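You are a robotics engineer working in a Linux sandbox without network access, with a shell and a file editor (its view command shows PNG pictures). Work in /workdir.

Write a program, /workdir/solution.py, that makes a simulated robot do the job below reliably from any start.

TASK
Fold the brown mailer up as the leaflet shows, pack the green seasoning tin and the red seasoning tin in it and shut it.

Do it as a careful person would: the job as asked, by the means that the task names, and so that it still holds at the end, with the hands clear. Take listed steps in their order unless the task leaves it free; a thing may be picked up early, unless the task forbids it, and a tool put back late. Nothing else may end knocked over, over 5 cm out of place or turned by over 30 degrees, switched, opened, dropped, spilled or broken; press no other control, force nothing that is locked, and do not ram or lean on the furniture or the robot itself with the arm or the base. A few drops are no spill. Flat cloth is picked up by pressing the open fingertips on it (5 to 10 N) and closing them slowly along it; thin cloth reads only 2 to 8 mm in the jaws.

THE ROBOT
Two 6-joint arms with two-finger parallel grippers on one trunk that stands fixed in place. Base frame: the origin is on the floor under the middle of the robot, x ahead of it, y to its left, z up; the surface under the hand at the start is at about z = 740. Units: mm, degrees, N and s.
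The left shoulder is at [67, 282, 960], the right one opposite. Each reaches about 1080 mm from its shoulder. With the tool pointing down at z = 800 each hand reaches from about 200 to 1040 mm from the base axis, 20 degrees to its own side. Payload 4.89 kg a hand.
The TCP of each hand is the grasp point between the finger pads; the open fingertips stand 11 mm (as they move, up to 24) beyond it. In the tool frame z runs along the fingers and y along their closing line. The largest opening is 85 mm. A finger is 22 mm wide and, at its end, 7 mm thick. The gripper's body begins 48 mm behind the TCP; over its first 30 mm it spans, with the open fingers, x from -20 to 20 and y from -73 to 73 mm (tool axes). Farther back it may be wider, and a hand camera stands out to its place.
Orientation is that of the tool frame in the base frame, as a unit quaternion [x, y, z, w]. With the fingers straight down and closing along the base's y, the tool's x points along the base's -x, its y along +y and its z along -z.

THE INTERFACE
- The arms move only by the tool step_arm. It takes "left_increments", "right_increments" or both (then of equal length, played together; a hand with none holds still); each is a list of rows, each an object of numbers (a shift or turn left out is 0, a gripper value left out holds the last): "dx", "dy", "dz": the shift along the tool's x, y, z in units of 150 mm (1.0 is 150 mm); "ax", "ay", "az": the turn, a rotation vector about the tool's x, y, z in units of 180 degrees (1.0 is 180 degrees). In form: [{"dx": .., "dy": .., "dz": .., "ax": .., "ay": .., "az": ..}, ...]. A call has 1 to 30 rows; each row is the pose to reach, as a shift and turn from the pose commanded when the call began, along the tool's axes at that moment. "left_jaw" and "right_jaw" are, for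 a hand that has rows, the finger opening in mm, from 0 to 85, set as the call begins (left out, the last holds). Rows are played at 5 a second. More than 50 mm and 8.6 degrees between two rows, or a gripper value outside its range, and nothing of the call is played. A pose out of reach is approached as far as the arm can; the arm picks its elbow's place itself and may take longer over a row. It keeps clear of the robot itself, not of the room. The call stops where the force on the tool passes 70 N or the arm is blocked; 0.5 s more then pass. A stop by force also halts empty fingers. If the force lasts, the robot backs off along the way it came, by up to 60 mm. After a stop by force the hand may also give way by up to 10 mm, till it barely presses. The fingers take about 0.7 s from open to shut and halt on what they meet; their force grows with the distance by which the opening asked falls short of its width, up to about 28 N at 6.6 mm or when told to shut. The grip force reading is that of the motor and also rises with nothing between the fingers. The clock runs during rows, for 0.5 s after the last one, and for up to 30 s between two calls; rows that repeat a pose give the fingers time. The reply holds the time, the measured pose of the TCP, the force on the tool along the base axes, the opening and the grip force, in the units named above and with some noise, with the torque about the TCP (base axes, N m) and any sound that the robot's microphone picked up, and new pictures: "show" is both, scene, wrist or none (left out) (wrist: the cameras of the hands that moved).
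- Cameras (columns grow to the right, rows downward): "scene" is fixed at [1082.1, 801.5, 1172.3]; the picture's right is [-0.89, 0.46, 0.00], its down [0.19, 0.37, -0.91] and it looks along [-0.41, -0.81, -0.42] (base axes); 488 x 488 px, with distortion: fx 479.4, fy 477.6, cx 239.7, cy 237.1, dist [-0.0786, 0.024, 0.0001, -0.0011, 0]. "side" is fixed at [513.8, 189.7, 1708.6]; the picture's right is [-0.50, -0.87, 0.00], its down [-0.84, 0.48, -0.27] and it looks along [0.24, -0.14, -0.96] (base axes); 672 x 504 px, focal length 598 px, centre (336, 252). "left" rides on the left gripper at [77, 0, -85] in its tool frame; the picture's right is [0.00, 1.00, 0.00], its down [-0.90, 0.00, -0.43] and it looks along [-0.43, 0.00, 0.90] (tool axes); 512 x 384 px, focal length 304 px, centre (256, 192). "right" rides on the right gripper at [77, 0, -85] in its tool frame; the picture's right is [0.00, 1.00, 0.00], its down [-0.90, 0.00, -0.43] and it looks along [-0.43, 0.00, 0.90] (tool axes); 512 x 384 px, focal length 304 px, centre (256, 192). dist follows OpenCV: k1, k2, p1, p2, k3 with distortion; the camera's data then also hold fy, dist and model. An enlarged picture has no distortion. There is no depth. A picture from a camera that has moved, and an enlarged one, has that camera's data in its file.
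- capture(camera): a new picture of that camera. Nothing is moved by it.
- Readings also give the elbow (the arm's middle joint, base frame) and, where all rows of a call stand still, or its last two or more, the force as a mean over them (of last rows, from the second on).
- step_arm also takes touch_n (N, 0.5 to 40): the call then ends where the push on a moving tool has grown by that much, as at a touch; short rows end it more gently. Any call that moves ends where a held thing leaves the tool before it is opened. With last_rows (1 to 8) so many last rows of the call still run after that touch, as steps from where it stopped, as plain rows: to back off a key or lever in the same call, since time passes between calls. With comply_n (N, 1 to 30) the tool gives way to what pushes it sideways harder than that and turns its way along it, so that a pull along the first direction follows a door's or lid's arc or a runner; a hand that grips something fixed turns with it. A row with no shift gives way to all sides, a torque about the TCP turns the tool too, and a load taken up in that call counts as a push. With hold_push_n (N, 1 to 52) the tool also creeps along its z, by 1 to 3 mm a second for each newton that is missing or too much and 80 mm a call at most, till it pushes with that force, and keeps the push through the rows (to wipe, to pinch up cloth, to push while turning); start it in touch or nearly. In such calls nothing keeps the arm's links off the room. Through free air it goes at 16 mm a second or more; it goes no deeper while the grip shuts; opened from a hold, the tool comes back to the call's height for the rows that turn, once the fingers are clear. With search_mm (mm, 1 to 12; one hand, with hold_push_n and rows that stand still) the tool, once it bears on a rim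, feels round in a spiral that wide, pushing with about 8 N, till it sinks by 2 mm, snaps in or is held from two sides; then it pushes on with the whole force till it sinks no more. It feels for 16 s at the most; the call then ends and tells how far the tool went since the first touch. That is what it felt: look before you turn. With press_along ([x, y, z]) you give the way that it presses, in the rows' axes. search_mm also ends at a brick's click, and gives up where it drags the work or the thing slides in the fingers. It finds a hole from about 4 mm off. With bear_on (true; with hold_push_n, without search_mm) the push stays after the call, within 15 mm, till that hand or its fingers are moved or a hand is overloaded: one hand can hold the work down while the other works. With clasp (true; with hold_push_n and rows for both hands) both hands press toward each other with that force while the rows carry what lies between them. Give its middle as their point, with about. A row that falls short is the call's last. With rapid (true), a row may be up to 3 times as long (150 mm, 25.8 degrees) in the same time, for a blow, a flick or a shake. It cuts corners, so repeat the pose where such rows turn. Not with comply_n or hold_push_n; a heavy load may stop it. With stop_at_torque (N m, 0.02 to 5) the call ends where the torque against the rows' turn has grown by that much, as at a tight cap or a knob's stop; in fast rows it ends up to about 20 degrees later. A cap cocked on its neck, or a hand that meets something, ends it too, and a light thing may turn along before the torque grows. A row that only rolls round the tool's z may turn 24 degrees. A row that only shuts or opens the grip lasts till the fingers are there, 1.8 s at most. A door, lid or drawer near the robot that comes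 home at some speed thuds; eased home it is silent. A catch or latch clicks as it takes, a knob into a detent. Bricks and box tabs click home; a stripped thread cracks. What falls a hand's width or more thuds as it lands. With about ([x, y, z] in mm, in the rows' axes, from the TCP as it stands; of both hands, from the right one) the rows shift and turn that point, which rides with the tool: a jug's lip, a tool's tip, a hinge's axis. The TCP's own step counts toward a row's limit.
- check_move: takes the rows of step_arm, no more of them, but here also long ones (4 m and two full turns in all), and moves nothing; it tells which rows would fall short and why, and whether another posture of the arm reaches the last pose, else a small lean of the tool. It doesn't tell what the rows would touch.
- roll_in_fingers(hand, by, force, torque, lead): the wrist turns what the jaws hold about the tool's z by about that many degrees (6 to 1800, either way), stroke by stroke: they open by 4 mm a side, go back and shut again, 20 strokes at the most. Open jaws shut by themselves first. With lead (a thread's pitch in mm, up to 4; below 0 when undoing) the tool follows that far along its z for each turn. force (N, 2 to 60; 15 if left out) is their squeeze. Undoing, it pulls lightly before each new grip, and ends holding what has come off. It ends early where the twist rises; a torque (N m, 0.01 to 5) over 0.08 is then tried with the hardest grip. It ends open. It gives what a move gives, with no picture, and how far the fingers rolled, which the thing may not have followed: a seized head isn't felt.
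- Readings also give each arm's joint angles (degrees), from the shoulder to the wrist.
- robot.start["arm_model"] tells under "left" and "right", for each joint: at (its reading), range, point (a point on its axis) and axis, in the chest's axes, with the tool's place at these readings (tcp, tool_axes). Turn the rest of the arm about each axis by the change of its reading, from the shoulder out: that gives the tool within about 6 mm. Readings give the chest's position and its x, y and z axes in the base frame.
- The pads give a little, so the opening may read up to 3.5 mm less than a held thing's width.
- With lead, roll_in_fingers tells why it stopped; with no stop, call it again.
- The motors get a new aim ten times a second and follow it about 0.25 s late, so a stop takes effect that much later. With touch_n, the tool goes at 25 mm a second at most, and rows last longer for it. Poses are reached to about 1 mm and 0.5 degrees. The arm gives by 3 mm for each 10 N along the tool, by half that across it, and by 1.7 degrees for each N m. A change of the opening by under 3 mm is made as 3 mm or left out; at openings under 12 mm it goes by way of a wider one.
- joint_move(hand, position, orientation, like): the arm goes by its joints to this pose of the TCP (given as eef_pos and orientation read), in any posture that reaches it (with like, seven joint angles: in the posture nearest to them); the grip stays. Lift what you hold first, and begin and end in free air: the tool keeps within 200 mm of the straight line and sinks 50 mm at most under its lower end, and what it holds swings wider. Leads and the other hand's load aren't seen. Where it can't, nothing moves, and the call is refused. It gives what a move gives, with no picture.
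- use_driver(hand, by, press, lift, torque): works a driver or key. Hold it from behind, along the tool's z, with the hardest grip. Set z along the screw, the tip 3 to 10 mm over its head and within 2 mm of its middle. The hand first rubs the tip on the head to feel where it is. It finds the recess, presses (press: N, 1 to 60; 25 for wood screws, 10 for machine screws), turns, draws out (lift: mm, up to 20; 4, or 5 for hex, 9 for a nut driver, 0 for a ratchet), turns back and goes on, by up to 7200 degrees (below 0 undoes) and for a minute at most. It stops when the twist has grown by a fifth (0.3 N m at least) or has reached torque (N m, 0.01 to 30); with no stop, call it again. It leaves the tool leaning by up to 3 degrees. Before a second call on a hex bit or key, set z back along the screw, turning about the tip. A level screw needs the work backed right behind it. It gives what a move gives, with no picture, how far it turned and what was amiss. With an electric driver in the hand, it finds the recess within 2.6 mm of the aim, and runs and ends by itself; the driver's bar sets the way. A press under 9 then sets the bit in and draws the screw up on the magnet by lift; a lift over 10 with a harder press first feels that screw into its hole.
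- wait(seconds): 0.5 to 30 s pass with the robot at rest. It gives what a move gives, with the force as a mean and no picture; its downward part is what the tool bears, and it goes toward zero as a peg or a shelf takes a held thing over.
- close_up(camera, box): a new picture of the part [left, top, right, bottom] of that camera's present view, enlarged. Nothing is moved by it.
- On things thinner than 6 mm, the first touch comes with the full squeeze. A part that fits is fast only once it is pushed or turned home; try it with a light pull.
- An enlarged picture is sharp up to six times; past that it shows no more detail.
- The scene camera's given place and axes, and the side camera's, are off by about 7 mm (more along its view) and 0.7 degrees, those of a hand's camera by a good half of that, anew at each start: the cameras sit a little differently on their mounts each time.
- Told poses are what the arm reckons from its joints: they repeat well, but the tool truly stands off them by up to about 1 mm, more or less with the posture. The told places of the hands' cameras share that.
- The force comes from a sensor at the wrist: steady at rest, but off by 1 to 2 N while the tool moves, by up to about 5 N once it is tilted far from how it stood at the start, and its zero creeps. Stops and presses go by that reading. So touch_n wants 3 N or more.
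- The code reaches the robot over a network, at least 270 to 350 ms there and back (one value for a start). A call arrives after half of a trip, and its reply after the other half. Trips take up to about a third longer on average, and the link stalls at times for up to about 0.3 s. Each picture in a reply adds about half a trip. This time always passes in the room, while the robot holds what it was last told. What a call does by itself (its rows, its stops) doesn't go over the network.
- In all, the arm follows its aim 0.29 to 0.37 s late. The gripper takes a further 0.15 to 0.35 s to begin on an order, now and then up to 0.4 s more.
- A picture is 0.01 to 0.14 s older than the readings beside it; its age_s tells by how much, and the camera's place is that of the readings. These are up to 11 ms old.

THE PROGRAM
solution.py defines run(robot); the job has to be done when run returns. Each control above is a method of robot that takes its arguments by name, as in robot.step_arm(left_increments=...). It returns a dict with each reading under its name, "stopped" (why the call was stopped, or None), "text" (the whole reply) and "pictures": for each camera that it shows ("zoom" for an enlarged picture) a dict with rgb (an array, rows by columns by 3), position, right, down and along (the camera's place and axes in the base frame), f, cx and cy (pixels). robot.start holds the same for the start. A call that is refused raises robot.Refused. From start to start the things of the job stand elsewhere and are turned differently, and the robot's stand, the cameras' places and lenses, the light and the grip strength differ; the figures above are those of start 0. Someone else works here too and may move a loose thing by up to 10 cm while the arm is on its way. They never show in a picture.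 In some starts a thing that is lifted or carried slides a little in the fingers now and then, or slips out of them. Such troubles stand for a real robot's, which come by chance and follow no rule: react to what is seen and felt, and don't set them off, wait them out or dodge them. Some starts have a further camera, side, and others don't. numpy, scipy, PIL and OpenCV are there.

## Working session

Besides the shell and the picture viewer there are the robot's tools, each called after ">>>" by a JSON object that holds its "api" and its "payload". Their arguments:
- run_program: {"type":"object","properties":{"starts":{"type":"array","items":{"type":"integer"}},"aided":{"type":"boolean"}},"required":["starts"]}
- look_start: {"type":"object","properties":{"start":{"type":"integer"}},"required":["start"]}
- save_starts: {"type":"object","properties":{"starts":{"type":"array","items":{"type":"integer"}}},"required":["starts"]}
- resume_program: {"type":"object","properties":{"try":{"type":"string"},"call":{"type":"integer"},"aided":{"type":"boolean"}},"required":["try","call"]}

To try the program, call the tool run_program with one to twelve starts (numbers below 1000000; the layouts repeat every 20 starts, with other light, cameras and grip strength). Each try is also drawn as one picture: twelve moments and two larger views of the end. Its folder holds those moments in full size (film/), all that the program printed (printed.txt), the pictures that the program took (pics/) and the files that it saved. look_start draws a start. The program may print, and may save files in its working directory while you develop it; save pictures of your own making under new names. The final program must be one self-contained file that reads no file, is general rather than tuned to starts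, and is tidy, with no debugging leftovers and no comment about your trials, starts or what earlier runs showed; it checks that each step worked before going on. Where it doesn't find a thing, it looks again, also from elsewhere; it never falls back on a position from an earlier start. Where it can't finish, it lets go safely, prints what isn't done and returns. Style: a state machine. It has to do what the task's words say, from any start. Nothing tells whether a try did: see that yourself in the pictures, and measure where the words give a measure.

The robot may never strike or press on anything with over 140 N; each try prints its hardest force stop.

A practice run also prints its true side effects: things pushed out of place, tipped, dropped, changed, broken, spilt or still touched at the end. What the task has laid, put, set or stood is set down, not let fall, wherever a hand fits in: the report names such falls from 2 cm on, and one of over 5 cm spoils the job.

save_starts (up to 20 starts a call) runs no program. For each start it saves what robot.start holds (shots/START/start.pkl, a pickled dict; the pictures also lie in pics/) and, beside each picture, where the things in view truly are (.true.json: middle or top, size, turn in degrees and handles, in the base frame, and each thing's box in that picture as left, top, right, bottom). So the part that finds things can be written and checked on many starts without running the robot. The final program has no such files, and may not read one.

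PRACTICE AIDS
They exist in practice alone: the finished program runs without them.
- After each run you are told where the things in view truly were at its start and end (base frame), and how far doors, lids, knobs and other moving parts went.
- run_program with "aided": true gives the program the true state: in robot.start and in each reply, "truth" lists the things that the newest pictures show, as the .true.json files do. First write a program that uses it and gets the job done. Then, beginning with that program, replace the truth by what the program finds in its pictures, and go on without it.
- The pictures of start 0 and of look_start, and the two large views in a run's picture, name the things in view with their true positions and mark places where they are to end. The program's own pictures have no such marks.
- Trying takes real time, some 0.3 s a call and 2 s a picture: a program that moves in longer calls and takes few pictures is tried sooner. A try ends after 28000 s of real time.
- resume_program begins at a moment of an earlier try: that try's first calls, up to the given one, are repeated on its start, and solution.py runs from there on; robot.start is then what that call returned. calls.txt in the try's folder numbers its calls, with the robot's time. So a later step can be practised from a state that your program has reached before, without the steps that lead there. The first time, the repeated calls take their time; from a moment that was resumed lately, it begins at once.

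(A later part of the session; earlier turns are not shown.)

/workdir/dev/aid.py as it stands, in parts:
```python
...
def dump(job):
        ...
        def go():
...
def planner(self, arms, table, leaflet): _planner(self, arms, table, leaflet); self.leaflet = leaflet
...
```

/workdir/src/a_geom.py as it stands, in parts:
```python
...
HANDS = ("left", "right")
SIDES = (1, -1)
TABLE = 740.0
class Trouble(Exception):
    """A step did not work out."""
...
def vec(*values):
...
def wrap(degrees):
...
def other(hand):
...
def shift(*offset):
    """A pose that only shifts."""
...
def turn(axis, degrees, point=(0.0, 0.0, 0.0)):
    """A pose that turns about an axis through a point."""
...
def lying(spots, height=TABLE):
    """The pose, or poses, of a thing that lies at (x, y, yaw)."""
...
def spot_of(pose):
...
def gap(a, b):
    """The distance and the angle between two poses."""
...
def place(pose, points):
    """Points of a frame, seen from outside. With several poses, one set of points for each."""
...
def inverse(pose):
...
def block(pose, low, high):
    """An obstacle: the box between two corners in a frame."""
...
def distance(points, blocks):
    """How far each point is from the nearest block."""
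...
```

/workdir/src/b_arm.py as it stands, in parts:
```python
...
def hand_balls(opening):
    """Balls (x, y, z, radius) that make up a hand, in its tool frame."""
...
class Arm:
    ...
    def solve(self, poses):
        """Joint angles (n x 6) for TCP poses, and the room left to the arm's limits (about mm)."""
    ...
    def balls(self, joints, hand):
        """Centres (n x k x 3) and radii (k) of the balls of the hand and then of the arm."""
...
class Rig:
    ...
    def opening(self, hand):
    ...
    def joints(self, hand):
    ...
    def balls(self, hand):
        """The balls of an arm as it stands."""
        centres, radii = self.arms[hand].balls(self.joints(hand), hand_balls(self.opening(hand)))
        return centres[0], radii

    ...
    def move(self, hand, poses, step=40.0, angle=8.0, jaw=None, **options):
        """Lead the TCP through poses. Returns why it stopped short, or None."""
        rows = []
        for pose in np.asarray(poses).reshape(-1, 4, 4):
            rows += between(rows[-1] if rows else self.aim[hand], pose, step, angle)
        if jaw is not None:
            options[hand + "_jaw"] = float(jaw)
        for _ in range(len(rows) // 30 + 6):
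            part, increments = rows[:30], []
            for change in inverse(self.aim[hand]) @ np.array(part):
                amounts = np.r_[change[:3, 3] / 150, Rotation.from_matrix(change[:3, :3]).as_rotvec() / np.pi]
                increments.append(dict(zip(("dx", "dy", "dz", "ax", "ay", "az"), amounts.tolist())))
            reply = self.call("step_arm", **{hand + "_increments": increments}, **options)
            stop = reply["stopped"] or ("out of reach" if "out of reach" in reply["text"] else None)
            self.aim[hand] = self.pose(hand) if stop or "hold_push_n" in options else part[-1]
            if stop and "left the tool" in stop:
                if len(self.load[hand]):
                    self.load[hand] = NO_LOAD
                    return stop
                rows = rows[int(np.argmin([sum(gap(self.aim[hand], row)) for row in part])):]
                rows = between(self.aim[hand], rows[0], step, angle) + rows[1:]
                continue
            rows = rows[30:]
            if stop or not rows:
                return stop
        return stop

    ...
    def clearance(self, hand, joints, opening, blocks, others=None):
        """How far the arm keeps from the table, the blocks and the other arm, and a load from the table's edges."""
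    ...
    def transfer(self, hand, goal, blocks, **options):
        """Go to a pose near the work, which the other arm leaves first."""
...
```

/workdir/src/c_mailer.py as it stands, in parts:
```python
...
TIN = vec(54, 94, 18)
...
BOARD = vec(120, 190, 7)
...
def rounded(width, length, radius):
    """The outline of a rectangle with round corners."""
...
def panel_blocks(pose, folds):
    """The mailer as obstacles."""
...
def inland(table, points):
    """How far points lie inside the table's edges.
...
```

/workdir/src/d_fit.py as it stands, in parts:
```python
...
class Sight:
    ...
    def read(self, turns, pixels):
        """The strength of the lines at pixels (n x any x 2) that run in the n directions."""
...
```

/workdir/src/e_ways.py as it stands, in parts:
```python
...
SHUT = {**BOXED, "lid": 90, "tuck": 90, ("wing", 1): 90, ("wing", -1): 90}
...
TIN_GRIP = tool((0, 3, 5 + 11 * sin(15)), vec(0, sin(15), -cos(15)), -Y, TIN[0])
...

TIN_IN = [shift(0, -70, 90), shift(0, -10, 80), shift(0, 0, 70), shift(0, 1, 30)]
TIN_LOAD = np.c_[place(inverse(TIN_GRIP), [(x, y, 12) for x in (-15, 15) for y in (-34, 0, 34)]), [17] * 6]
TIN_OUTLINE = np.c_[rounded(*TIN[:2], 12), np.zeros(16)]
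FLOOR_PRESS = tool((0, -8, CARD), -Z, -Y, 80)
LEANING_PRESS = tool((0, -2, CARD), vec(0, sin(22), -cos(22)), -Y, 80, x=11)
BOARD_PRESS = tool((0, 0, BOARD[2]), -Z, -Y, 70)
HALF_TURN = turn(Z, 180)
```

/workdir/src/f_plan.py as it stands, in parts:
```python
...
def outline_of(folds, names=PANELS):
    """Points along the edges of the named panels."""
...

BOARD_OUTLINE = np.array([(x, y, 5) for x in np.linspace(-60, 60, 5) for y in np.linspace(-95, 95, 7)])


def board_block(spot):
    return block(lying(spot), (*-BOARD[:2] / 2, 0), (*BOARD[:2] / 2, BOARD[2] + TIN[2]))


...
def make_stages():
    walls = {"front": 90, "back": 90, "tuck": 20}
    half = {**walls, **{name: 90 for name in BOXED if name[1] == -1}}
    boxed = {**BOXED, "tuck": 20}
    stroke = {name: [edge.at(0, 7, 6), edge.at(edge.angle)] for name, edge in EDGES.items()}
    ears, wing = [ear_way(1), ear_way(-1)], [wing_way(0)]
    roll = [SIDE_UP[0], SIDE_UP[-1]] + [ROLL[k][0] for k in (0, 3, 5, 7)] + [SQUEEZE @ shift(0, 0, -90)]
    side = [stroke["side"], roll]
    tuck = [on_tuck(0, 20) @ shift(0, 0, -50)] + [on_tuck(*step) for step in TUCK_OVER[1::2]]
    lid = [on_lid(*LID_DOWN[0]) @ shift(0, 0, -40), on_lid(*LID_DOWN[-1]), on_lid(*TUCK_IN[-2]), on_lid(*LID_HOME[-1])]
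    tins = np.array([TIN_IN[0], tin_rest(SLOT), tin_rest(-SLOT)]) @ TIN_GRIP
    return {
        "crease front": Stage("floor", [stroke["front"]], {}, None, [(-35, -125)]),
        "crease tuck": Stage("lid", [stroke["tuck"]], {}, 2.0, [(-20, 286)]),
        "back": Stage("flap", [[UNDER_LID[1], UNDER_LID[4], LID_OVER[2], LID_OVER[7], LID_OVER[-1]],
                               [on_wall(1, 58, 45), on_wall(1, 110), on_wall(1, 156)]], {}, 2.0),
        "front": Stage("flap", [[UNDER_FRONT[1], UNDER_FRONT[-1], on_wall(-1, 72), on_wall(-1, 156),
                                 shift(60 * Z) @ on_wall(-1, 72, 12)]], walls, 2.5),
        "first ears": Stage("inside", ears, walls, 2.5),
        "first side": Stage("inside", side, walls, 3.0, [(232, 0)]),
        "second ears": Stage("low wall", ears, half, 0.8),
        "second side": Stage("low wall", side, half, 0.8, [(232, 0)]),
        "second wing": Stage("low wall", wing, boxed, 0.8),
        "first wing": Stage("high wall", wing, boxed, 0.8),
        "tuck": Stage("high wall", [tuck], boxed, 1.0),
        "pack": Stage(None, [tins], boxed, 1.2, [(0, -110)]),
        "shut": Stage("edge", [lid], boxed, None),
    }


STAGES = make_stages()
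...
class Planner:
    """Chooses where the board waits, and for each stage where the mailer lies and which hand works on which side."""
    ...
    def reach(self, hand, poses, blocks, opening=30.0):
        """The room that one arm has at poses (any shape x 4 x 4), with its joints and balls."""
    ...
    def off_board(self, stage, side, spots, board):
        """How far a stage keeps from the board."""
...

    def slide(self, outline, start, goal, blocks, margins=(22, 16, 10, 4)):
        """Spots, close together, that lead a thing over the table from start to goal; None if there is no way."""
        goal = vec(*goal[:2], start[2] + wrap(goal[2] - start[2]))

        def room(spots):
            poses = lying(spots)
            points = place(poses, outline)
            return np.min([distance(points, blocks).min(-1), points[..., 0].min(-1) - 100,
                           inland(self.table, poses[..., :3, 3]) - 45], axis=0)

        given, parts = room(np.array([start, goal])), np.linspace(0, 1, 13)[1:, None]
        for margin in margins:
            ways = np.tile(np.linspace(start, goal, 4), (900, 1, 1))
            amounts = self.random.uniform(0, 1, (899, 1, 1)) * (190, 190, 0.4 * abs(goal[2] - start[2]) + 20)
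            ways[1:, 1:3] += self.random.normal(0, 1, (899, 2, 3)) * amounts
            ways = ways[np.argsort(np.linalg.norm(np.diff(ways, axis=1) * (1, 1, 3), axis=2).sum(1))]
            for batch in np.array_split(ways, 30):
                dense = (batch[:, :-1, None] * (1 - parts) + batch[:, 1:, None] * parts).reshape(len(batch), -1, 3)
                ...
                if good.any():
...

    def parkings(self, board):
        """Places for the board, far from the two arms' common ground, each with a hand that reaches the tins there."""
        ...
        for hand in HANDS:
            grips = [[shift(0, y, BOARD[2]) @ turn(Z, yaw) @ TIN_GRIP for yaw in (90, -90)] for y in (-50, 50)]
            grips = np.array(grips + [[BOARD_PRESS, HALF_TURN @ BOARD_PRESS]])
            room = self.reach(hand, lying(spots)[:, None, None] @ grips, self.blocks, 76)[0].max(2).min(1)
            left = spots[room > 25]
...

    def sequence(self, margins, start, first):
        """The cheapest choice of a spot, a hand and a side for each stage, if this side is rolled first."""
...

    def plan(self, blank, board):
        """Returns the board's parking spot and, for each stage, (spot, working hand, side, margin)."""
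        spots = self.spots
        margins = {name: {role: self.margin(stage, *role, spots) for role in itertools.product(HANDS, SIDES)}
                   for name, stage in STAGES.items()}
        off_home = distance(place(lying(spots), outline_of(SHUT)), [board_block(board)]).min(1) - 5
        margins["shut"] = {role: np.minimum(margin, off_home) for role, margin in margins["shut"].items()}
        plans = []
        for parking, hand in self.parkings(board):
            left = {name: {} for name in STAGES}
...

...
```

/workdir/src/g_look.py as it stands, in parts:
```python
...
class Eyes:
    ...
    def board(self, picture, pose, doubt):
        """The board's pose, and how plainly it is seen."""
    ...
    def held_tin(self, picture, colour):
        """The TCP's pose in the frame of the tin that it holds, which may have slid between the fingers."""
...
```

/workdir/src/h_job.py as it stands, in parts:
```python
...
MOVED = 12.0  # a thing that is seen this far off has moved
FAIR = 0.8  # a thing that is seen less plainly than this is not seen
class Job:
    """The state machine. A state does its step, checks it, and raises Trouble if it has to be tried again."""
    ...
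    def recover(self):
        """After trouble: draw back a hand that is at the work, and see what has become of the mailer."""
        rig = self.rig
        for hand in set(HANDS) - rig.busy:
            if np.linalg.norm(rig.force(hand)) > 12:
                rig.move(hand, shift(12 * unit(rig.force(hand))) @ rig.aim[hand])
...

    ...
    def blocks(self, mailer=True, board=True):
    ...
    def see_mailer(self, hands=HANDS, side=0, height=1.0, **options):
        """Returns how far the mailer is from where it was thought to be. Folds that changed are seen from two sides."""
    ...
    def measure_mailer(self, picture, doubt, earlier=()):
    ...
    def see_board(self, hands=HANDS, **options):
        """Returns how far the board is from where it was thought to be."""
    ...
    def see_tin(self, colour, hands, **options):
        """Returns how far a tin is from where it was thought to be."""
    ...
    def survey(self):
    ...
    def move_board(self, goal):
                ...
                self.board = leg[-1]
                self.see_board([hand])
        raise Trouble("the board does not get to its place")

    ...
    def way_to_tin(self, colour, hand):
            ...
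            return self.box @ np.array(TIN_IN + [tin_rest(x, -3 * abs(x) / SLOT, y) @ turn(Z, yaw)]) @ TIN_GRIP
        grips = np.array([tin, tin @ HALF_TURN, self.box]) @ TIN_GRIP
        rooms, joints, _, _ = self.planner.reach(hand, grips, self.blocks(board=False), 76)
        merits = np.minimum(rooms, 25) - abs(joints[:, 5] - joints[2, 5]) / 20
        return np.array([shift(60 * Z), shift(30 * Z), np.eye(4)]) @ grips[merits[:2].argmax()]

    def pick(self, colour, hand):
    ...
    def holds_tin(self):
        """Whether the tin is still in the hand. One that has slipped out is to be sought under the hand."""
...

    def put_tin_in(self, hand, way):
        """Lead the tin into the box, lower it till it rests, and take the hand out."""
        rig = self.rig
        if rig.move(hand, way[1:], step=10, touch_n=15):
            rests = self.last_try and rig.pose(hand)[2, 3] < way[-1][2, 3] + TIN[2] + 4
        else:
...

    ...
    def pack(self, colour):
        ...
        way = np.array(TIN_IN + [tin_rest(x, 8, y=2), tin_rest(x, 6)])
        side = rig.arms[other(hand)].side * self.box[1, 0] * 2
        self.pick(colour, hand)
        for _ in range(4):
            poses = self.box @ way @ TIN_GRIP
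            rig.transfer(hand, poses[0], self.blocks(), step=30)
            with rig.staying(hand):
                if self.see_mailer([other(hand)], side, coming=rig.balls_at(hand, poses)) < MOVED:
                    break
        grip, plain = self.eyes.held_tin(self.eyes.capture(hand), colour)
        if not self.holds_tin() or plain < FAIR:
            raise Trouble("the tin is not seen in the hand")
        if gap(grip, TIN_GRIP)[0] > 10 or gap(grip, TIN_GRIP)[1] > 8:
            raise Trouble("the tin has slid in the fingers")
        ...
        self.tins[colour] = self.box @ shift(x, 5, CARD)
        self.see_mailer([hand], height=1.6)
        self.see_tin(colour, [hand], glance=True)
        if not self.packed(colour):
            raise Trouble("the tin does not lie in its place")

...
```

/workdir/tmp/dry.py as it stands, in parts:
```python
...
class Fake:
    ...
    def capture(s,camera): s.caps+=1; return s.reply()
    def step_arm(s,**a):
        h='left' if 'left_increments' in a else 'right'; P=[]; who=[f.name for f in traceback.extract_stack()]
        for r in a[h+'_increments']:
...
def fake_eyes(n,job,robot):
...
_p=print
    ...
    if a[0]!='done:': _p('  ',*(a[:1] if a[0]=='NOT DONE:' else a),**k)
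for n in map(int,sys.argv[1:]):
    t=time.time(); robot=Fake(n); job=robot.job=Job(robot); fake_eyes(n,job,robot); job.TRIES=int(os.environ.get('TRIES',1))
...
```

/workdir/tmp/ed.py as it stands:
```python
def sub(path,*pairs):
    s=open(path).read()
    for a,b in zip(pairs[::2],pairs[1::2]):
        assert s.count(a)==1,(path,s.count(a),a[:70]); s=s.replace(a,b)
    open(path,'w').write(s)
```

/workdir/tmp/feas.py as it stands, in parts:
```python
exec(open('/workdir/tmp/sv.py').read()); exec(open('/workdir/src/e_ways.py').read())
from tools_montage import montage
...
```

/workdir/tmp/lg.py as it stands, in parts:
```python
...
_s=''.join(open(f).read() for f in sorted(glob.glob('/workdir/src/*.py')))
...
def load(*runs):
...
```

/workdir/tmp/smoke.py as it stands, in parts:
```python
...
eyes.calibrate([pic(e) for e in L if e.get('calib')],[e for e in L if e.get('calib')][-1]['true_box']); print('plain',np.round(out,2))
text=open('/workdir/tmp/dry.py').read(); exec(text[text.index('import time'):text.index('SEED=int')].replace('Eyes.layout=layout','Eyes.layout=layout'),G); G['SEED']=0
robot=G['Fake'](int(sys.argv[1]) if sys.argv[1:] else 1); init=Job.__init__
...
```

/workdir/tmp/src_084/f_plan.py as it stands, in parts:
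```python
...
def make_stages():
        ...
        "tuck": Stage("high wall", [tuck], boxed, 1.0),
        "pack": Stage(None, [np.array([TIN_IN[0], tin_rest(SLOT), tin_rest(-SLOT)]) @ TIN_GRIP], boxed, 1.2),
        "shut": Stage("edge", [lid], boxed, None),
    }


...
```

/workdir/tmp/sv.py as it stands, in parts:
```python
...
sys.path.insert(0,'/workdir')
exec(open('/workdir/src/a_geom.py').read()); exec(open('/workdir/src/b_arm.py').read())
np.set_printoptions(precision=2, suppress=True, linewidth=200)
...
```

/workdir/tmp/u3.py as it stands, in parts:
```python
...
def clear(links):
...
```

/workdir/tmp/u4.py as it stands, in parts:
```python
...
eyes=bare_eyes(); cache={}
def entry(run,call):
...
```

View /workdir/tmp/m.png

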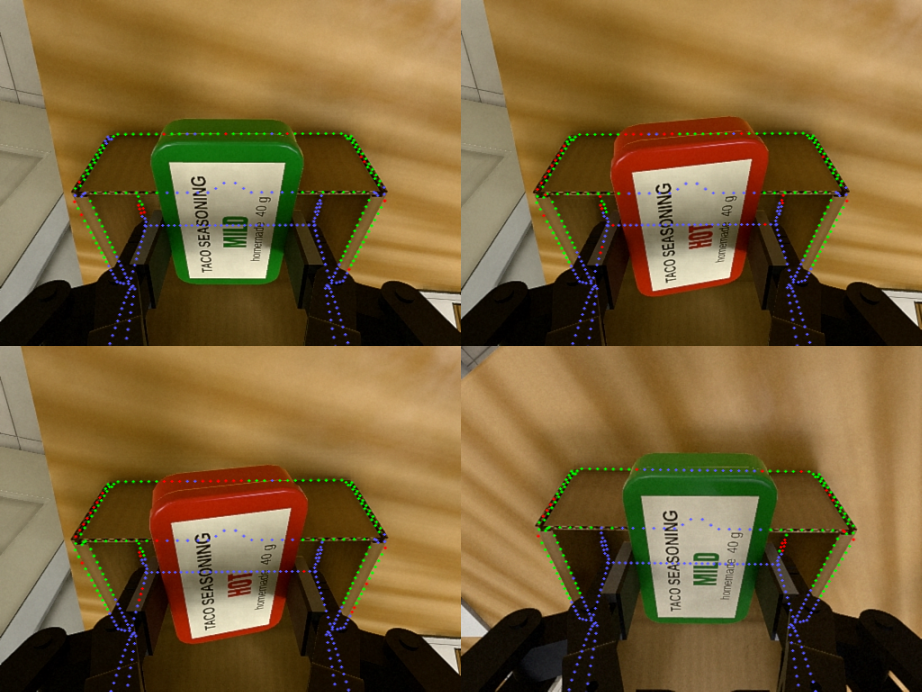

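```bash
cd /workdir && cat > /tmp/e.py <<'EOF'
exec(open('/workdir/tmp/ed.py').read())
s=open('src/h_job.py').read()
a,b=s.index("        side = rig.arms[other(hand)].side * self.box[1, 0] * 2"),s.index("        if gap(grip, TIN_GRIP)[0] > 10")
s=s[:a]+'''        self.pick(colour, hand)
        rig.transfer(hand, self.box @ way[0] @ TIN_GRIP, self.blocks(), step=30)
        picture = self.eyes.capture(hand)
        moved, plain = self.measure_mailer(picture, 0)
        if moved > MOVED or plain < FAIR:
            raise Trouble("the box is not where it was")
        grip, plain = self.eyes.held_tin(picture, colour)
        if not self.holds_tin() or plain < FAIR:
            raise Trouble("the tin is not seen in the hand")
'''+s[b:]
open('src/h_job.py','w').write(s)
sub('src/h_job.py','''        self.see_board([hand])
        self.see_tin(colour, [hand], glance=colour not in self.tins)''','''        self.see_mailer([hand], height=1.6)
        self.see_board([hand])
        self.see_tin(colour, [hand], glance=colour not in self.tins)''',
'''        if rig.move(hand, way[1:], step=10, touch_n=15):
            rests =''','''        if rig.move(hand, way[1], step=12) or rig.move(hand, way[2:], step=10, touch_n=15):
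            rests =''')
sub('src/b_arm.py','''        """The balls of an arm as it stands."""
        centres, radii = self.arms[hand].balls(self.joints(hand), hand_balls(self.opening(hand)))
''','''        """The balls of an arm as it stands, with its load."""
        shape = np.vstack([hand_balls(self.opening(hand)), self.load[hand]])
        centres, radii = self.arms[hand].balls(self.joints(hand), shape)
''')
EOF
python3 /tmp/e.py
cat > tmp/dpack.py <<'EOF'
"""pack-only dry run with cached plans; tells where the carried tin goes"""
t=open('/workdir/tmp/dry.py').read(); exec(t[:t.index('for n in map(int')])
PATH=[]; _s=Fake.step_arm
def step(s,**a):
    h='left' if 'left_increments' in a else 'right'
    if len(s.job.rig.load[h])>1 and 'fly' in [f.name for f in traceback.extract_stack()]:
        for r in a[h+'_increments']:
            T=shift(r['dx']*150,r['dy']*150,r['dz']*150); T[:3,:3]=Rotation.from_rotvec(vec(r['ax'],r['ay'],r['az'])*np.pi).as_matrix(); PATH.append(s.cmd[h]@T@inverse(TIN_GRIP))
    return _s(s,**a)
Fake.step_arm=step
for n in map(int,sys.argv[1:]):
    robot=Fake(n); job=robot.job=Job(robot); fake_eyes(n,job,robot); f='/workdir/tmp/plan_%d.pkl'%n; _plan=Planner.plan
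    if os.path.exists(f): Planner.plan=lambda *a:pickle.load(open(f,'rb'))
    job.survey(); Planner.plan=_plan; pickle.dump((job.parking,job.stations),open(f,'wb'))
    job.board=job.parking; job.box=lying(job.stations['pack'][0]); job.folds={**SHUT,'lid':-19,'tuck':69,('wing',1):98,('wing',-1):98}; job.locked=[1,-1]; out=[]
    for c in ('green','red'):
        PATH.clear(); t0=time.time()
        try: job.pack(c)
        except Trouble as e: out.append(str(e)); continue
        P=np.array(PATH); p=P[:,:3,3]; q=place(inverse(job.box),p); over=(abs(q[:,0])<115)&(q[:,1]>-75)&(q[:,1]<115); tilt=np.degrees(np.arccos(np.clip(P[:,2,2],-1,1))).max()
        out.append('rows %2d over %2d top %3.0f inland %3.0f tilt %2.0f %.0fs |'%(len(p),over[:-3].sum(),p[:,2].max()-TABLE,inland(job.table,p).min(),tilt,time.time()-t0))
    _p('%2d'%n,*out,'front %.0f'%inland(job.table,place(job.box,[(0,-110,0)]))[0],'board',spot_of(inverse(job.box)@lying(job.board))[:2].round(),robot.notes[:2],flush=True)
EOF
export OMP_NUM_THREADS=1; (python3 tmp/dpack.py 0 1 2 3 4 5 6 7 8 9 > tmp/o1.txt 2>&1 & python3 tmp/dpack.py 10 11 12 13 14 15 16 17 18 19 > tmp/o2.txt 2>&1; wait); cat tmp/o1.txt tmp/o2.txt | cut -c1-200
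```

```text
 0 rows 31 over  7 top 162 inland  81 tilt  1 1s | rows 30 over 10 top 282 inland  80 tilt  1 1s | front 45 board [483. 136.] []
 1 rows 39 over 20 top 329 inland  81 tilt  0 1s | rows 49 over 21 top 344 inland  86 tilt  0 1s | front 61 board [287. 248.] []
 2 rows 34 over  3 top 160 inland  90 tilt  3 1s | rows 33 over  7 top 200 inland  89 tilt  1 1s | front 62 board [578.  90.] []
 3 rows 35 over  5 top 202 inland 104 tilt 11 1s | rows 47 over  3 top 216 inland 108 tilt 13 2s | front 222 board [216. 147.] []
 4 rows 33 over 12 top 254 inland 101 tilt  0 1s | rows 43 over 13 top 286 inland  86 tilt  0 1s | front 57 board [386. 356.] []
 5 rows 26 over  2 top 160 inland 149 tilt  1 1s | rows 31 over  7 top 200 inland 139 tilt  1 1s | front 119 board [451.  10.] []
 6 rows 40 over 19 top 269 inland  69 tilt  2 1s | rows 41 over 19 top 293 inland  71 tilt  2 1s | front 35 board [195. 435.] []
 7 rows 20 over  1 top 105 inland  86 tilt  0 0s | rows 17 over  0 top 106 inland 121 tilt  0 0s | front 216 board [ 232. -215.] []
 8 rows 29 over  7 top 162 inland  72 tilt  1 1s | rows 31 over 10 top 282 inland  74 tilt  1 1s | front 38 board [475. 150.] []
 9 rows 46 over 12 top 279 inland 129 tilt 17 2s | rows 36 over 23 top 359 inland 113 tilt  1 1s | front 116 board [-158.  336.] []
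10 rows 38 over 17 top 272 inland  97 tilt  0 1s | rows 45 over 22 top 358 inland  95 tilt  0 1s | front 63 board [371. 336.] []
11 rows 28 over  0 top 108 inland  89 tilt 10 0s | rows 31 over  2 top 118 inland 118 tilt 10 0s | front 153 board [ 261. -268.] []
12 rows 20 over  1 top 170 inland 204 tilt  0 1s | rows 19 over  4 top 169 inland 125 tilt  0 1s | front 235 board [-300.   18.] []
13 rows 33 over 15 top 283 inland  91 tilt  2 1s | rows 40 over 17 top 332 inland  81 tilt  6 1s | front 63 board [123. 221.] []
14 rows 33 over 12 top 240 inland  90 tilt  0 1s | rows 53 over 22 top 333 inland  80 tilt  0 1s | front 56 board [420. 191.] []
15 rows 39 over 23 top 323 inland  93 tilt  1 1s | rows 37 over 21 top 310 inland 130 tilt  0 1s | front 119 board [ 85. 234.] []
16 rows 39 over 19 top 329 inland  79 tilt  0 1s | rows 51 over 20 top 344 inland  87 tilt  0 1s | front 61 board [301. 300.] []
17 rows 31 over  0 top 225 inland 134 tilt  5 1s | rows 36 over  1 top 148 inland  90 tilt  5 1s | front 266 board [276. 160.] []
18 rows 17 over  3 top 106 inland  96 tilt  3 0s | rows 24 over  4 top 154 inland  98 tilt  4 0s | front 69 board [ 395. -153.] []
19 rows 40 over  7 top 162 inland  77 tilt  4 0s | rows 37 over  1 top 211 inland  76 tilt  3 0s | front 42 board [503. 142.] []
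```

```bash
cd /workdir && cat > /tmp/e.py <<'EOF'
exec(open('/workdir/tmp/ed.py').read())
sub('src/e_ways.py','''TIN_IN = [shift(0, -70, 90), shift(0, -10, 80),''','''TIN_IN = [shift(0, -112, 85), shift(0, -10, 80),''',
'''TIN_OUTLINE = np.c_[rounded(*TIN[:2], 12), np.zeros(16)]
''','''TIN_OUTLINE = np.c_[rounded(*TIN[:2], 12), np.zeros(16)]
CARRY_OUTLINE = np.vstack([TIN_OUTLINE + 30 * Z, [(x, y, 150) for x in (-75, 75) for y in (-70, -25, 20)]])
''')
sub('src/f_plan.py','''boxed, 1.2, [(0, -110)]),''','''boxed, 1.2, [(-90, -165), (90, -165)]),''')
sub('src/h_job.py','''        rig.transfer(hand, self.box @ way[0] @ TIN_GRIP, self.blocks(), step=30)
''','''        self.carry_tin(hand, self.box @ way[0])
''','''    def put_tin_in(self''','''    def carry_tin(self, hand, goal):
        """A tin may slip out, so it goes low and round the box wherever the arm can take it that way."""
        rig, start = self.rig, rig.aim[hand] @ inverse(TIN_GRIP)
        for _ in range(4):
            way = self.planner.slide(CARRY_OUTLINE, spot_of(start), spot_of(goal), self.blocks(board=False))
            if way is not None:
                poses = lying(way, TABLE + 70) @ TIN_GRIP
                joints, room = rig.arms[hand].solve(poses)
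                room = np.minimum(room, rig.clearance(hand, joints, TIN[0], self.blocks()))
                if room.min() > 2 and abs(np.diff(joints, axis=0)).max() < 90 and start[2, 3] < TABLE + 75:
                    rig.go(hand, poses[3::3], step=30)
                    break
        rig.transfer(hand, goal @ TIN_GRIP, self.blocks(), step=30)

    def put_tin_in(self''','''        rig, start = self.rig, rig.aim[hand] @ inverse(TIN_GRIP)
''','''        rig = self.rig
        start = rig.aim[hand] @ inverse(TIN_GRIP)
''')
sub('tmp/dpack.py',"'fly' in [f.name for f in traceback.extract_stack()]","'carry_tin' in [f.name for f in traceback.extract_stack()]","'front %.0f'","'m%d/%d/%d n%d'%(job.stations['pack'][3],job.stations['shut'][3],min(v[3] for v in job.stations.values()),len({tuple(v[0]) for v in job.stations.values()})),'front %.0f'")
EOF
python3 /tmp/e.py; rm tmp/plan_*.pkl
export OMP_NUM_THREADS=1; (python3 tmp/dpack.py 0 1 2 3 4 5 6 7 8 9 > tmp/o1.txt 2>&1 & python3 tmp/dpack.py 10 11 12 13 14 15 16 17 18 19 > tmp/o2.txt 2>&1; wait); cat tmp/o1.txt tmp/o2.txt | sed 's/rows/r/g; s/over/o/g; s/inland/in/g; s/tilt *[0-9]* //g' | cut -c1-200
```

```text
 0 r 26 o  0 top  85 in 139 0s | r 26 o  0 top  85 in  97 0s | m40/36/31 n3 front 138 board [ 467. -196.] []
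 1 r 39 o 17 top 264 in  91 5s | r 41 o  8 top 273 in  88 6s | m24/24/22 n5 front 92 board [  5. 376.] []
 2 r 26 o  0 top  85 in 110 0s | r 26 o  0 top  85 in 145 0s | m49/43/30 n3 front 146 board [ 521. -253.] []
 3 r 30 o  0 top  85 in 138 1s | r 30 o  0 top  85 in 109 1s | m30/30/14 n5 front 222 board [216. 147.] []
 4 r 34 o  0 top  85 in  81 1s | r 30 o  0 top  85 in  76 1s | m44/27/27 n3 front 92 board [386. 321.] []
 5 r 22 o  0 top  85 in 137 1s | r 22 o  0 top  85 in 134 1s | m39/29/22 n2 front 136 board [426.   9.] []
 6 r 22 o  0 top  85 in  88 1s | r 26 o  0 top  85 in 169 0s | m42/33/6 n7 front 181 board [-240.  -66.] []
 7 r 14 o  0 top  85 in  93 0s | r 14 o  0 top  85 in 123 0s | m34/29/16 n4 front 216 board [ 232. -215.] []
 8 r 26 o  0 top  85 in 139 1s | r 26 o  0 top  85 in 129 0s | m42/54/32 n2 front 141 board [ 505. -124.] []
 9 r 45 o 13 top 324 in 135 3s | r 37 o  8 top 316 in 134 3s | m46/37/22 n3 front 141 board [  9. 285.] []
10 r 22 o  0 top  85 in 100 0s | r 18 o  0 top  85 in  98 0s | m42/42/28 n4 front 278 board [218. -13.] []
11 r 26 o  0 top  85 in  99 0s | r 26 o  0 top  85 in 110 0s | m66/33/33 n4 front 153 board [ 261. -268.] []
12 r 18 o  0 top  85 in 216 0s | r 26 o  0 top  85 in 129 1s | m58/41/33 n4 front 235 board [-300.   18.] []
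13 r 26 o  0 top  85 in 168 1s | r 22 o  0 top  85 in 169 1s | m81/23/23 n3 front 174 board [293. 152.] []
14 r 26 o  0 top  85 in 157 1s | r 26 o  0 top  85 in 100 0s | m67/32/31 n4 front 157 board [ 458. -362.] []
15 r 26 o  0 top  85 in 125 1s | r 26 o  0 top  85 in 123 1s | m38/33/29 n4 front 122 board [-229.  150.] []
16 r 26 o  0 top  85 in 172 0s | r 26 o  0 top  85 in 103 0s | m48/42/26 n5 front 214 board [-336.  -94.] []
17 r 26 o  0 top  85 in 100 1s | r 22 o  0 top  85 in 104 0s | m79/37/32 n4 front 266 board [276. 160.] []
18 r 26 o  0 top  85 in 126 1s | r 26 o  0 top  85 in 129 0s | m54/52/33 n3 front 155 board [ 525. -283.] []
19 r 34 o  0 top  85 in  84 1s | r 30 o  0 top  85 in  79 1s | m48/38/26 n3 front 97 board [401. 306.] []
```

```bash
cd /workdir && cat > /tmp/e.py <<'EOF'
exec(open('/workdir/tmp/ed.py').read())
sub('src/f_plan.py','''boxed, 1.2, [(-90, -165), (90, -165)]),''','''boxed, 1.2),''',
'''        plans = []
''','''        before_box = np.maximum(inland(self.table, place(lying(spots), [(-90, -165, 0), (90, -165, 0)])).min(1), 16)
        margins["pack"] = {role: np.minimum(margin, before_box) for role, margin in margins["pack"].items()}
        plans = []
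''','''        """Returns the board's parking spot and, for each stage, (spot, working hand, side, margin)."""
''','''        """Returns the board's parking spot and, for each stage, (spot, working hand, side, margin).

        The box is to end clear of the board's own place, and is best packed where the tins come in over the table.
        """
''')
EOF
python3 /tmp/e.py; rm tmp/plan_*.pkl
export OMP_NUM_THREADS=1; (python3 tmp/dpack.py 0 1 2 3 4 5 6 7 8 9 > tmp/o1.txt 2>&1 & python3 tmp/dpack.py 10 11 12 13 14 15 16 17 18 19 > tmp/o2.txt 2>&1; wait); cat tmp/o1.txt tmp/o2.txt | sed 's/rows *[0-9]* //g; s/over/o/g; s/inland/in/g; s/tilt *[0-9]* [0-9]*s//g; s/top *[0-9]* //g; s/  */ /g' | cut -c1-200
```

```text
 0 o 0 in 139 | o 0 in 97 | m35/36/31 n3 front 138 board [ 467. -196.] []
 1 o 17 in 91 | o 8 in 88 | m22/24/22 n5 front 92 board [ 5. 376.] []
 2 o 0 in 110 | o 0 in 145 | m44/43/30 n3 front 146 board [ 521. -253.] []
 3 o 0 in 138 | o 0 in 109 | m30/30/14 n5 front 222 board [216. 147.] []
 4 o 0 in 81 | o 0 in 76 | m39/27/27 n3 front 92 board [386. 321.] []
 5 o 0 in 137 | o 0 in 134 | m34/29/22 n2 front 136 board [426. 9.] []
 6 o 0 in 88 | o 0 in 169 | m42/33/6 n7 front 181 board [-240. -66.] []
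 7 o 0 in 93 | o 0 in 123 | m34/29/16 n4 front 216 board [ 232. -215.] []
 8 o 0 in 139 | o 0 in 129 | m37/54/32 n2 front 141 board [ 505. -124.] []
 9 o 13 in 135 | o 8 in 134 | m41/37/22 n3 front 141 board [ 9. 285.] []
10 o 0 in 41 | o 7 in 43 | m16/40/16 n4 front 43 board [-246. -89.] []
11 o 0 in 99 | o 0 in 110 | m61/33/33 n4 front 153 board [ 261. -268.] []
12 o 0 in 216 | o 0 in 129 | m58/41/33 n4 front 235 board [-300. 18.] []
13 o 0 in 168 | o 0 in 169 | m76/23/23 n3 front 174 board [293. 152.] []
14 o 0 in 157 | o 0 in 100 | m67/32/31 n4 front 157 board [ 458. -362.] []
15 o 0 in 125 | o 0 in 123 | m37/33/29 n4 front 122 board [-229. 150.] []
16 o 0 in 172 | o 0 in 103 | m48/42/26 n5 front 214 board [-336. -94.] []
17 o 0 in 100 | o 0 in 104 | m79/37/32 n4 front 266 board [276. 160.] []
18 o 0 in 126 | o 0 in 129 | m49/52/33 n3 front 155 board [ 525. -283.] []
19 o 0 in 84 | o 0 in 79 | m43/38/26 n3 front 97 board [401. 306.] []
```

```bash
cd /workdir && cat > tmp/plans.py <<'EOF'
"""plans.py N..: the ranked plans of a layout and which slide check fails"""
t=open('/workdir/tmp/dry.py').read(); exec(t[:t.index('for n in map(int')])
src=open('/workdir/src/f_plan.py').read()
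_slide=Planner.slide
for n in map(int,sys.argv[1:]):
    robot=Fake(n); job=robot.job=Job(robot); fake_eyes(n,job,robot); grabbed=[]
    _sorted=sorted
    def sorted(x,**k):
        r=_sorted(x,**k)
        if len(r) and isinstance(r[0],tuple) and len(r[0])>=4: grabbed[:]=r
        return r
    job.survey(); del sorted; P=job.planner; board,blank=job.board,spot_of(job.box)
    _p(n,'chosen',job.parking,'m%d'%min(v[3] for v in job.stations.values()),'plans',len(grabbed))
    for cost,parking,st,*_ in grabbed[:9]:
        box=block(lying(st['shut'][0]),(-95,-56,0),(95,56,68))
        S=((BOARD_OUTLINE,board,parking,panel_blocks(lying(blank),{})),(outline_of({}),blank,st['crease front'][0],[board_block(parking)]),(BOARD_OUTLINE,parking,board,[box]))
        _p('   %.1f'%cost,parking[:2],'m%d'%min(v[3] for v in st.values()),'shut',st['shut'][0],[''.join('01'[P.slide(s,a,b,P.blocks+m,[g]) is not None] for g in (26,26,16,10)) for s,a,b,m in S])
EOF
export OMP_NUM_THREADS=1; (python3 tmp/plans.py 6 > tmp/o1.txt 2>&1 & python3 tmp/plans.py 3 > tmp/o2.txt 2>&1; wait); cat tmp/o1.txt tmp/o2.txt | cut -c1-200
```

```text
6 chosen [650. 125.   1.] m6 plans 44
   20.4 [575. 675.] m15 shut [ 650.  150. -135.] ['0000', '0000', '1111']
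   20.4 [400. 675.] m15 shut [ 650.  150. -135.] ['0000', '0000', '1111']
   20.4 [575. 675.] m23 shut [ 675.  150. -150.] ['0000', '0000', '1111']
   20.4 [900. 125.] m15 shut [ 650.  150. -135.] ['1111', '1111', '0000']
   20.5 [400. 675.] m23 shut [ 675.  150. -150.] ['0000', '0000', '1111']
   20.5 [625. 575.] m15 shut [ 650.  150. -135.] ['0000', '0000', '1111']
   20.5 [350. 575.] m23 shut [ 675.  150. -150.] ['0000', '0000', '1111']
   20.5 [475. 775.] m15 shut [ 650.  150. -135.] ['0000', '0000', '1111']
   20.6 [625. 775.] m15 shut [ 650.  150. -135.] ['0000', '0000', '1111']
3 chosen [725. 225.  31.] m14 plans 37
   18.7 [400. 675.] m23 shut [550. 300. -75.] ['0000', '0000', '1111']
   18.8 [525. 650.] m23 shut [550. 300. -75.] ['0000', '0000', '1111']
   18.8 [400. 675.] m29 shut [575. 225. -75.] ['0000', '0000', '1111']
   18.9 [525. 650.] m29 shut [575. 225. -75.] ['0000', '0000', '1111']
   18.9 [325. 775.] m23 shut [550. 300. -75.] ['0000', '0000', '1111']
   19.0 [500. 775.] m23 shut [550. 300. -75.] ['0000', '0000', '1111']
   19.0 [425. 550.] m27 shut [550. 300. -75.] ['0000', '0000', '1111']
   19.0 [325. 775.] m29 shut [575. 225. -75.] ['0000', '0000', '1111']
   19.1 [500. 775.] m29 shut [575. 225. -75.] ['0000', '0000', '1111']
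```

```bash
cd /workdir && cat > /tmp/e.py <<'EOF'
s=open('src/f_plan.py').read()
a=s.index("    def plan(self")
s=s[:a]+'''    def beside(self, margins, parking, packer):
        """What is left of the stages' margins with the board at a parking spot, from where one hand packs."""
        left, close = {name: {} for name in STAGES}, np.linalg.norm(self.spots[:, :2] - parking[:2], axis=1) < 480
        for name, hand, side in itertools.product(STAGES, HANDS, SIDES):
            if name != "pack" or hand == packer:
                margin = left[name][hand, side] = margins[name][hand, side].astype(np.float16)
                near = close & (margin > 3)
                margin[near] = np.minimum(margin[near], self.off_board(STAGES[name], side, self.spots[near], parking))
        return left

    def rule_out(self, margin, spot, within):
        off = self.spots - spot
        margin[(np.linalg.norm(off[:, :2], axis=1) < 60) & (abs(wrap(off[:, 2])) < within)] = 0

    def plan(self, blank, board):
        """Returns the board's parking spot and, for each stage, (spot, working hand, side, margin).

        The box is to end clear of the board's way home, and is best packed where the tins come in over the table.
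        """
        def passes(outline, start, goal, blocks):
            return self.slide(outline, start, goal, self.blocks + blocks, [26]) is not None

        def propose(parking, margins, first):
            cost, stations = self.sequence(margins, blank, first)
            if np.isfinite(cost):
                plans.append((cost + np.linalg.norm(parking[:2] - board[:2]) / 500, parking, stations, margins))

        boxes, plans = lying(self.spots), []
        limits = {"shut": distance(place(boxes, outline_of(SHUT)), [board_block(board)]).min(1) - 5,
                  "pack": np.maximum(inland(self.table, place(boxes, [(-90, -165, 0), (90, -165, 0)])).min(1), 16)}
        margins = {name: {role: np.minimum(self.margin(stage, *role, self.spots), limits.get(name, np.inf))
                          for role in itertools.product(HANDS, SIDES)} for name, stage in STAGES.items()}
        for parking, packer in self.parkings(board):
            if passes(BOARD_OUTLINE, board, parking, panel_blocks(lying(blank), {})):
                left = self.beside(margins, parking, packer)
                for first in SIDES:
                    propose(parking, left, first)
        while plans:
            plans.sort(key=lambda entry: entry[0])
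            _, parking, stations, self.margins = plans.pop(0)
            end = stations["shut"][0]
            if not passes(BOARD_OUTLINE, parking, board, [block(lying(end), (-95, -56, 0), (95, 56, 68))]):
                for margin in self.margins["shut"].values():
                    self.rule_out(margin, end, 50)
                propose(parking, self.margins, stations["first side"][2])
            elif passes(outline_of({}), blank, stations["crease front"][0], [board_block(parking)]):
                return parking, stations
        raise Trouble("there is no place on the table where both hands can work on the mailer")

    def replan(self, stations, failed, here):
        """New stations for a stage that the arms did not manage at its station, and for the stages after it."""
        spot, hand, side, _ = stations[failed]
        self.rule_out(self.margins[failed][hand, side], spot, 20)
        names = list(STAGES)[list(STAGES).index(failed):]
        cost, new = self.sequence({name: self.margins[name] for name in names}, here, stations["first side"][2])
        return new if np.isfinite(cost) else {}
'''
open('src/f_plan.py','w').write(s)
EOF
python3 /tmp/e.py; rm tmp/plan_*.pkl; sed -i "s/    job.survey(); Planner.plan=_plan;/    t1=time.time(); job.survey(); t1=time.time()-t1; Planner.plan=_plan;/; s/_p('%2d'%n,/_p('%2d %ds'%(n,t1),/" tmp/dpack.py
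export OMP_NUM_THREADS=1; (python3 tmp/dpack.py 0 1 2 3 4 5 6 7 8 9 > tmp/o1.txt 2>&1 & python3 tmp/dpack.py 10 11 12 13 14 15 16 17 18 19 > tmp/o2.txt 2>&1; wait); cat tmp/o1.txt tmp/o2.txt | sed 's/rows *[0-9]* //g; s/over/o/g; s/inland/in/g; s/tilt *[0-9]* [0-9]*s//g; s/top *[0-9]* //g; s/  */ /g' | cut -c1-200
```

```text
 0 31s o 0 in 139 | o 0 in 97 | m35/36/31 n3 front 138 board [ 467. -196.] []
 1 17s o 0 in 67 | o 8 in 88 | m22/24/22 n5 front 92 board [ 5. 376.] []
 2 27s o 0 in 110 | o 0 in 145 | m44/43/30 n3 front 146 board [ 521. -253.] []
 3 18s o 0 in 106 | o 0 in 128 | m41/21/21 n4 front 126 board [ -5. 299.] []
 4 33s o 0 in 81 | o 0 in 73 | m39/27/27 n3 front 92 board [386. 321.] []
 5 38s o 0 in 137 | o 0 in 134 | m34/29/22 n2 front 136 board [426. 9.] []
 6 22s o 0 in 84 | o 0 in 135 | m37/37/15 n4 front 197 board [-399. -27.] []
 7 30s a pose is out of the left arm's reach o 0 in 71 | m36/29/29 n4 front 217 board [200. 180.] []
 8 34s o 0 in 139 | o 0 in 129 | m37/54/32 n2 front 141 board [ 505. -124.] []
 9 17s o 0 in 142 | o 0 in 142 | m41/37/22 n3 front 141 board [-134. 329.] []
10 35s o 0 in 85 | o 0 in 147 | m44/44/28 n3 front 145 board [ -2. -546.] []
11 30s o 0 in 99 | o 0 in 110 | m61/33/33 n4 front 153 board [ 261. -268.] []
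12 24s o 0 in 128 | o 0 in 134 | m33/31/12 n3 front 210 board [-194. 195.] []
13 30s o 0 in 121 | o 0 in 169 | m76/23/23 n3 front 174 board [293. 152.] []
14 22s o 0 in 157 | o 0 in 100 | m67/32/31 n4 front 157 board [ 458. -362.] []
15 31s o 0 in 125 | o 0 in 123 | m37/33/21 n3 front 122 board [-103. 324.] []
16 27s o 0 in 178 | o 0 in 114 | m35/30/12 n3 front 212 board [-211. 209.] []
17 31s o 0 in 112 | o 0 in 100 | m79/37/32 n4 front 266 board [276. 160.] []
18 30s o 0 in 126 | o 0 in 129 | m49/52/33 n3 front 155 board [ 525. -283.] []
19 34s o 0 in 83 | o 0 in 68 | m43/38/26 n3 front 97 board [401. 306.] []
```

```bash
cd /workdir && grep -h "^  park" runs/085_start{23,29,32,55}/notes.txt | cut -c1-220; cat > /tmp/a.py <<'EOF'
import sys; sys.argv=['x']
t=open('/workdir/tmp/dpack.py').read(); exec(t.replace("except Trouble as e: out.append(str(e)); continue","except Trouble as e: traceback.print_exc(limit=-4); break").replace("map(int,sys.argv[1:])","[7]"))
for colour in ('green',):
    tin=job.tins[colour]; hand=job.stations['pack'][1]
    for g in (tin,tin@HALF_TURN):
        P=np.array([shift(60*Z),np.eye(4)])@g@TIN_GRIP; _p(P[0,:3,3],*job.rig.arms[hand].solve(P))
for n in (12,16,6): _p(n,[(k[:9],v[1][0],int(v[3])) for k,v in pickle.load(open('/workdir/tmp/plan_%d.pkl'%n,'rb'))[1].items() if v[3]<25])
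EOF
OMP_NUM_THREADS=1 python3 /tmp/a.py 2>&1 | cut -c1-220
```

```text
  park [725.  250.   30.7] (350,200,-45)r-36 l-36 l-36 (450,225,-75)l-36 r+29 (500,325,-75)r+47 (550,175,-45)l-21 (550,200,-75)l-33 l-34 r+34 l-34 l+34 l-18
  park [850.  300.   -1.7] (450,250,-60)r-32 l-41 l-22 l-49 (475,300,-75)r+36 r+27 (575,200,-75)l-25 l-42 l-47 r+47 r+47 l+47 l-37
  park [875.   75.  124.8] (450,200,-75)r+30 l-31 l-15 l-44 r+29 r+29 (650,75,-90)l-43 l-43 l-43 r+43 l-43 l+43 l-28
  park [875.   75.   -1.8] (475,225,-75)r+33 l-25 l-12 l-42 r+39 r+39 (625,100,-75)l-49 l-49 l-49 r+49 l-49 l+49 l-32
Traceback (most recent call last):
  File "src", line 2191, in pick
  File "src", line 448, in transfer
  File "src", line 454, in fly
  File "src", line 425, in route
NoWay: a pose is out of the left arm's reach
 7 0s m36/29/29 n4 front 221 board [201. 174.] []
[793.6 -24.6 834.5] [[  21.4   80.6    0.    65.9   87.1 -169. ]
 [  21.4   79.5   10.9   75.8   87.1 -169. ]] [-3.9  3.7]
[789.1 -23.8 834.5] [[ 23.3  52.5  64.2 131.2  93.4  12.8]
 [ 23.3  56.8  65.4 136.9  93.4  12.8]] [124.6 129.2]
12 [('back', 'l', 12)]
16 [('back', 'l', 12)]
6 [('back', 'l', 15)]
```

```bash
cd /workdir && cat > /tmp/e.py <<'EOF'
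exec(open('/workdir/tmp/ed.py').read())
sub('src/f_plan.py','''def board_block(spot):''','''def board_block(spot):''',
'''BOARD_OUTLINE = np.array([(x, y, 5) for x in np.linspace(-60, 60, 5) for y in np.linspace(-95, 95, 7)])
''','''BOARD_OUTLINE = np.array([(x, y, 5) for x in np.linspace(-60, 60, 5) for y in np.linspace(-95, 95, 7)])
BOARD_GRIPS = np.array([[shift(0, y, BOARD[2]) @ turn(Z, yaw) @ TIN_GRIP for yaw in (90, -90)] for y in (-50, 50)])
''',
'''            grips = [[shift(0, y, BOARD[2]) @ turn(Z, yaw) @ TIN_GRIP for yaw in (90, -90)] for y in (-50, 50)]
            grips = np.array(grips + [[BOARD_PRESS, HALF_TURN @ BOARD_PRESS]])
''','''            grips = np.concatenate([BOARD_GRIPS, [[BOARD_PRESS, HALF_TURN @ BOARD_PRESS]]])
''',
'''    def slide(self''','''    def off_tins(self, hand, spots, board):
        """The room that a hand has to take the tins off the board, with the open box at each spot."""
        room, _, centres, radii = self.reach(hand, lying(board) @ BOARD_GRIPS, self.blocks, 76)
        local = place(inverse(lying(spots)), centres.reshape(-1, 3))
        free = distance(local, [block(np.eye(4), (-95, -56, 0), (95, 92, 185))]).reshape(-1, *centres.shape[:3])
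        return np.minimum((free - radii).min(3) - 10, room).max(2).min(1)

    def slide(self''',
'''self.off_board(STAGES[name], side, self.spots[near], parking))
''','''self.off_board(STAGES[name], side, self.spots[near], parking))
                if name == "pack":
                    margin[near] = np.minimum(margin[near], self.off_tins(hand, self.spots[near], parking))
''')
sub('src/h_job.py','''        grips = np.array([tin, tin @ HALF_TURN, self.box]) @ TIN_GRIP
        rooms, joints, _, _ = self.planner.reach(hand, grips, self.blocks(board=False), 76)
        merits = np.minimum(rooms, 25) - abs(joints[:, 5] - joints[2, 5]) / 20
        return np.array([shift(60 * Z), shift(30 * Z), np.eye(4)]) @ grips[merits[:2].argmax()]
''','''        ways = np.array([[shift(z * Z) @ pose @ TIN_GRIP for z in (60, 30, 0)] for pose in (tin, tin @ HALF_TURN)])
        rooms, joints, _, _ = self.planner.reach(hand, ways, self.blocks(board=False), 76)
        roll = self.rig.arms[hand].solve(self.box @ TIN_GRIP)[0][0, 5]
        return ways[np.argmax(np.minimum(rooms.min(1), 25) - abs(joints[:, 0, 5] - roll) / 20)]
''')
EOF
python3 /tmp/e.py; rm tmp/plan_*.pkl
export OMP_NUM_THREADS=1; (python3 tmp/dpack.py 0 1 2 3 4 5 6 7 8 9 > tmp/o1.txt 2>&1 & python3 tmp/dpack.py 10 11 12 13 14 15 16 17 18 19 > tmp/o2.txt 2>&1; wait); cat tmp/o1.txt tmp/o2.txt | sed 's/rows *[0-9]* //g; s/over/o/g; s/inland/in/g; s/tilt *[0-9]* [0-9]*s//g; s/top *[0-9]* //g; s/  */ /g; s/front.*//' | cut -c1-200 | paste - -; ./mk.py resume=085_start23:571 loud=0 e60
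```

```text
 0 34s o 0 in 139 | o 0 in 97 | m35/36/31 n3 	 1 19s o 0 in 67 | o 8 in 88 | m22/24/22 n5 
 2 29s o 0 in 110 | o 0 in 145 | m44/43/30 n3 	 3 17s o 0 in 98 | o 0 in 94 | m39/38/23 n5 
 4 32s o 0 in 81 | o 0 in 73 | m39/27/27 n3 	 5 41s o 0 in 137 | o 0 in 134 | m34/29/22 n2 
 6 20s o 0 in 81 | o 0 in 138 | m42/33/23 n4 	 7 30s o 0 in 78 | o 0 in 148 | m33/28/28 n4 
 8 32s o 0 in 139 | o 0 in 129 | m37/54/32 n2 	 9 20s o 0 in 138 | o 0 in 141 | m28/37/24 n4 
10 38s o 0 in 85 | o 0 in 147 | m44/44/28 n3 	11 31s o 0 in 99 | o 0 in 110 | m61/33/33 n4 
12 27s o 0 in 219 | o 0 in 136 | m45/41/33 n4 	13 31s o 0 in 121 | o 0 in 169 | m76/23/23 n3 
14 21s o 0 in 157 | o 0 in 100 | m67/32/31 n4 	15 30s o 0 in 175 | o 0 in 190 | m37/41/17 n3 
16 26s o 11 in 57 | o 18 in 61 | m16/35/12 n3 	17 31s o 0 in 138 | o 0 in 108 | m45/39/32 n4 
18 30s o 0 in 126 | o 0 in 129 | m49/52/33 n3 	19 35s o 0 in 83 | o 0 in 68 | m43/38/26 n3 
2466 lines
```

```bash
cd /workdir && sed -i 's/(90, -165, 0)\])).min(1), 16)/(90, -165, 0)])).min(1), 12)/' src/f_plan.py && grep -c "min(1), 12)" src/f_plan.py && ./mk.py resume=085_start23:571 loud=0 e60
```

```text
1
2466 lines
```

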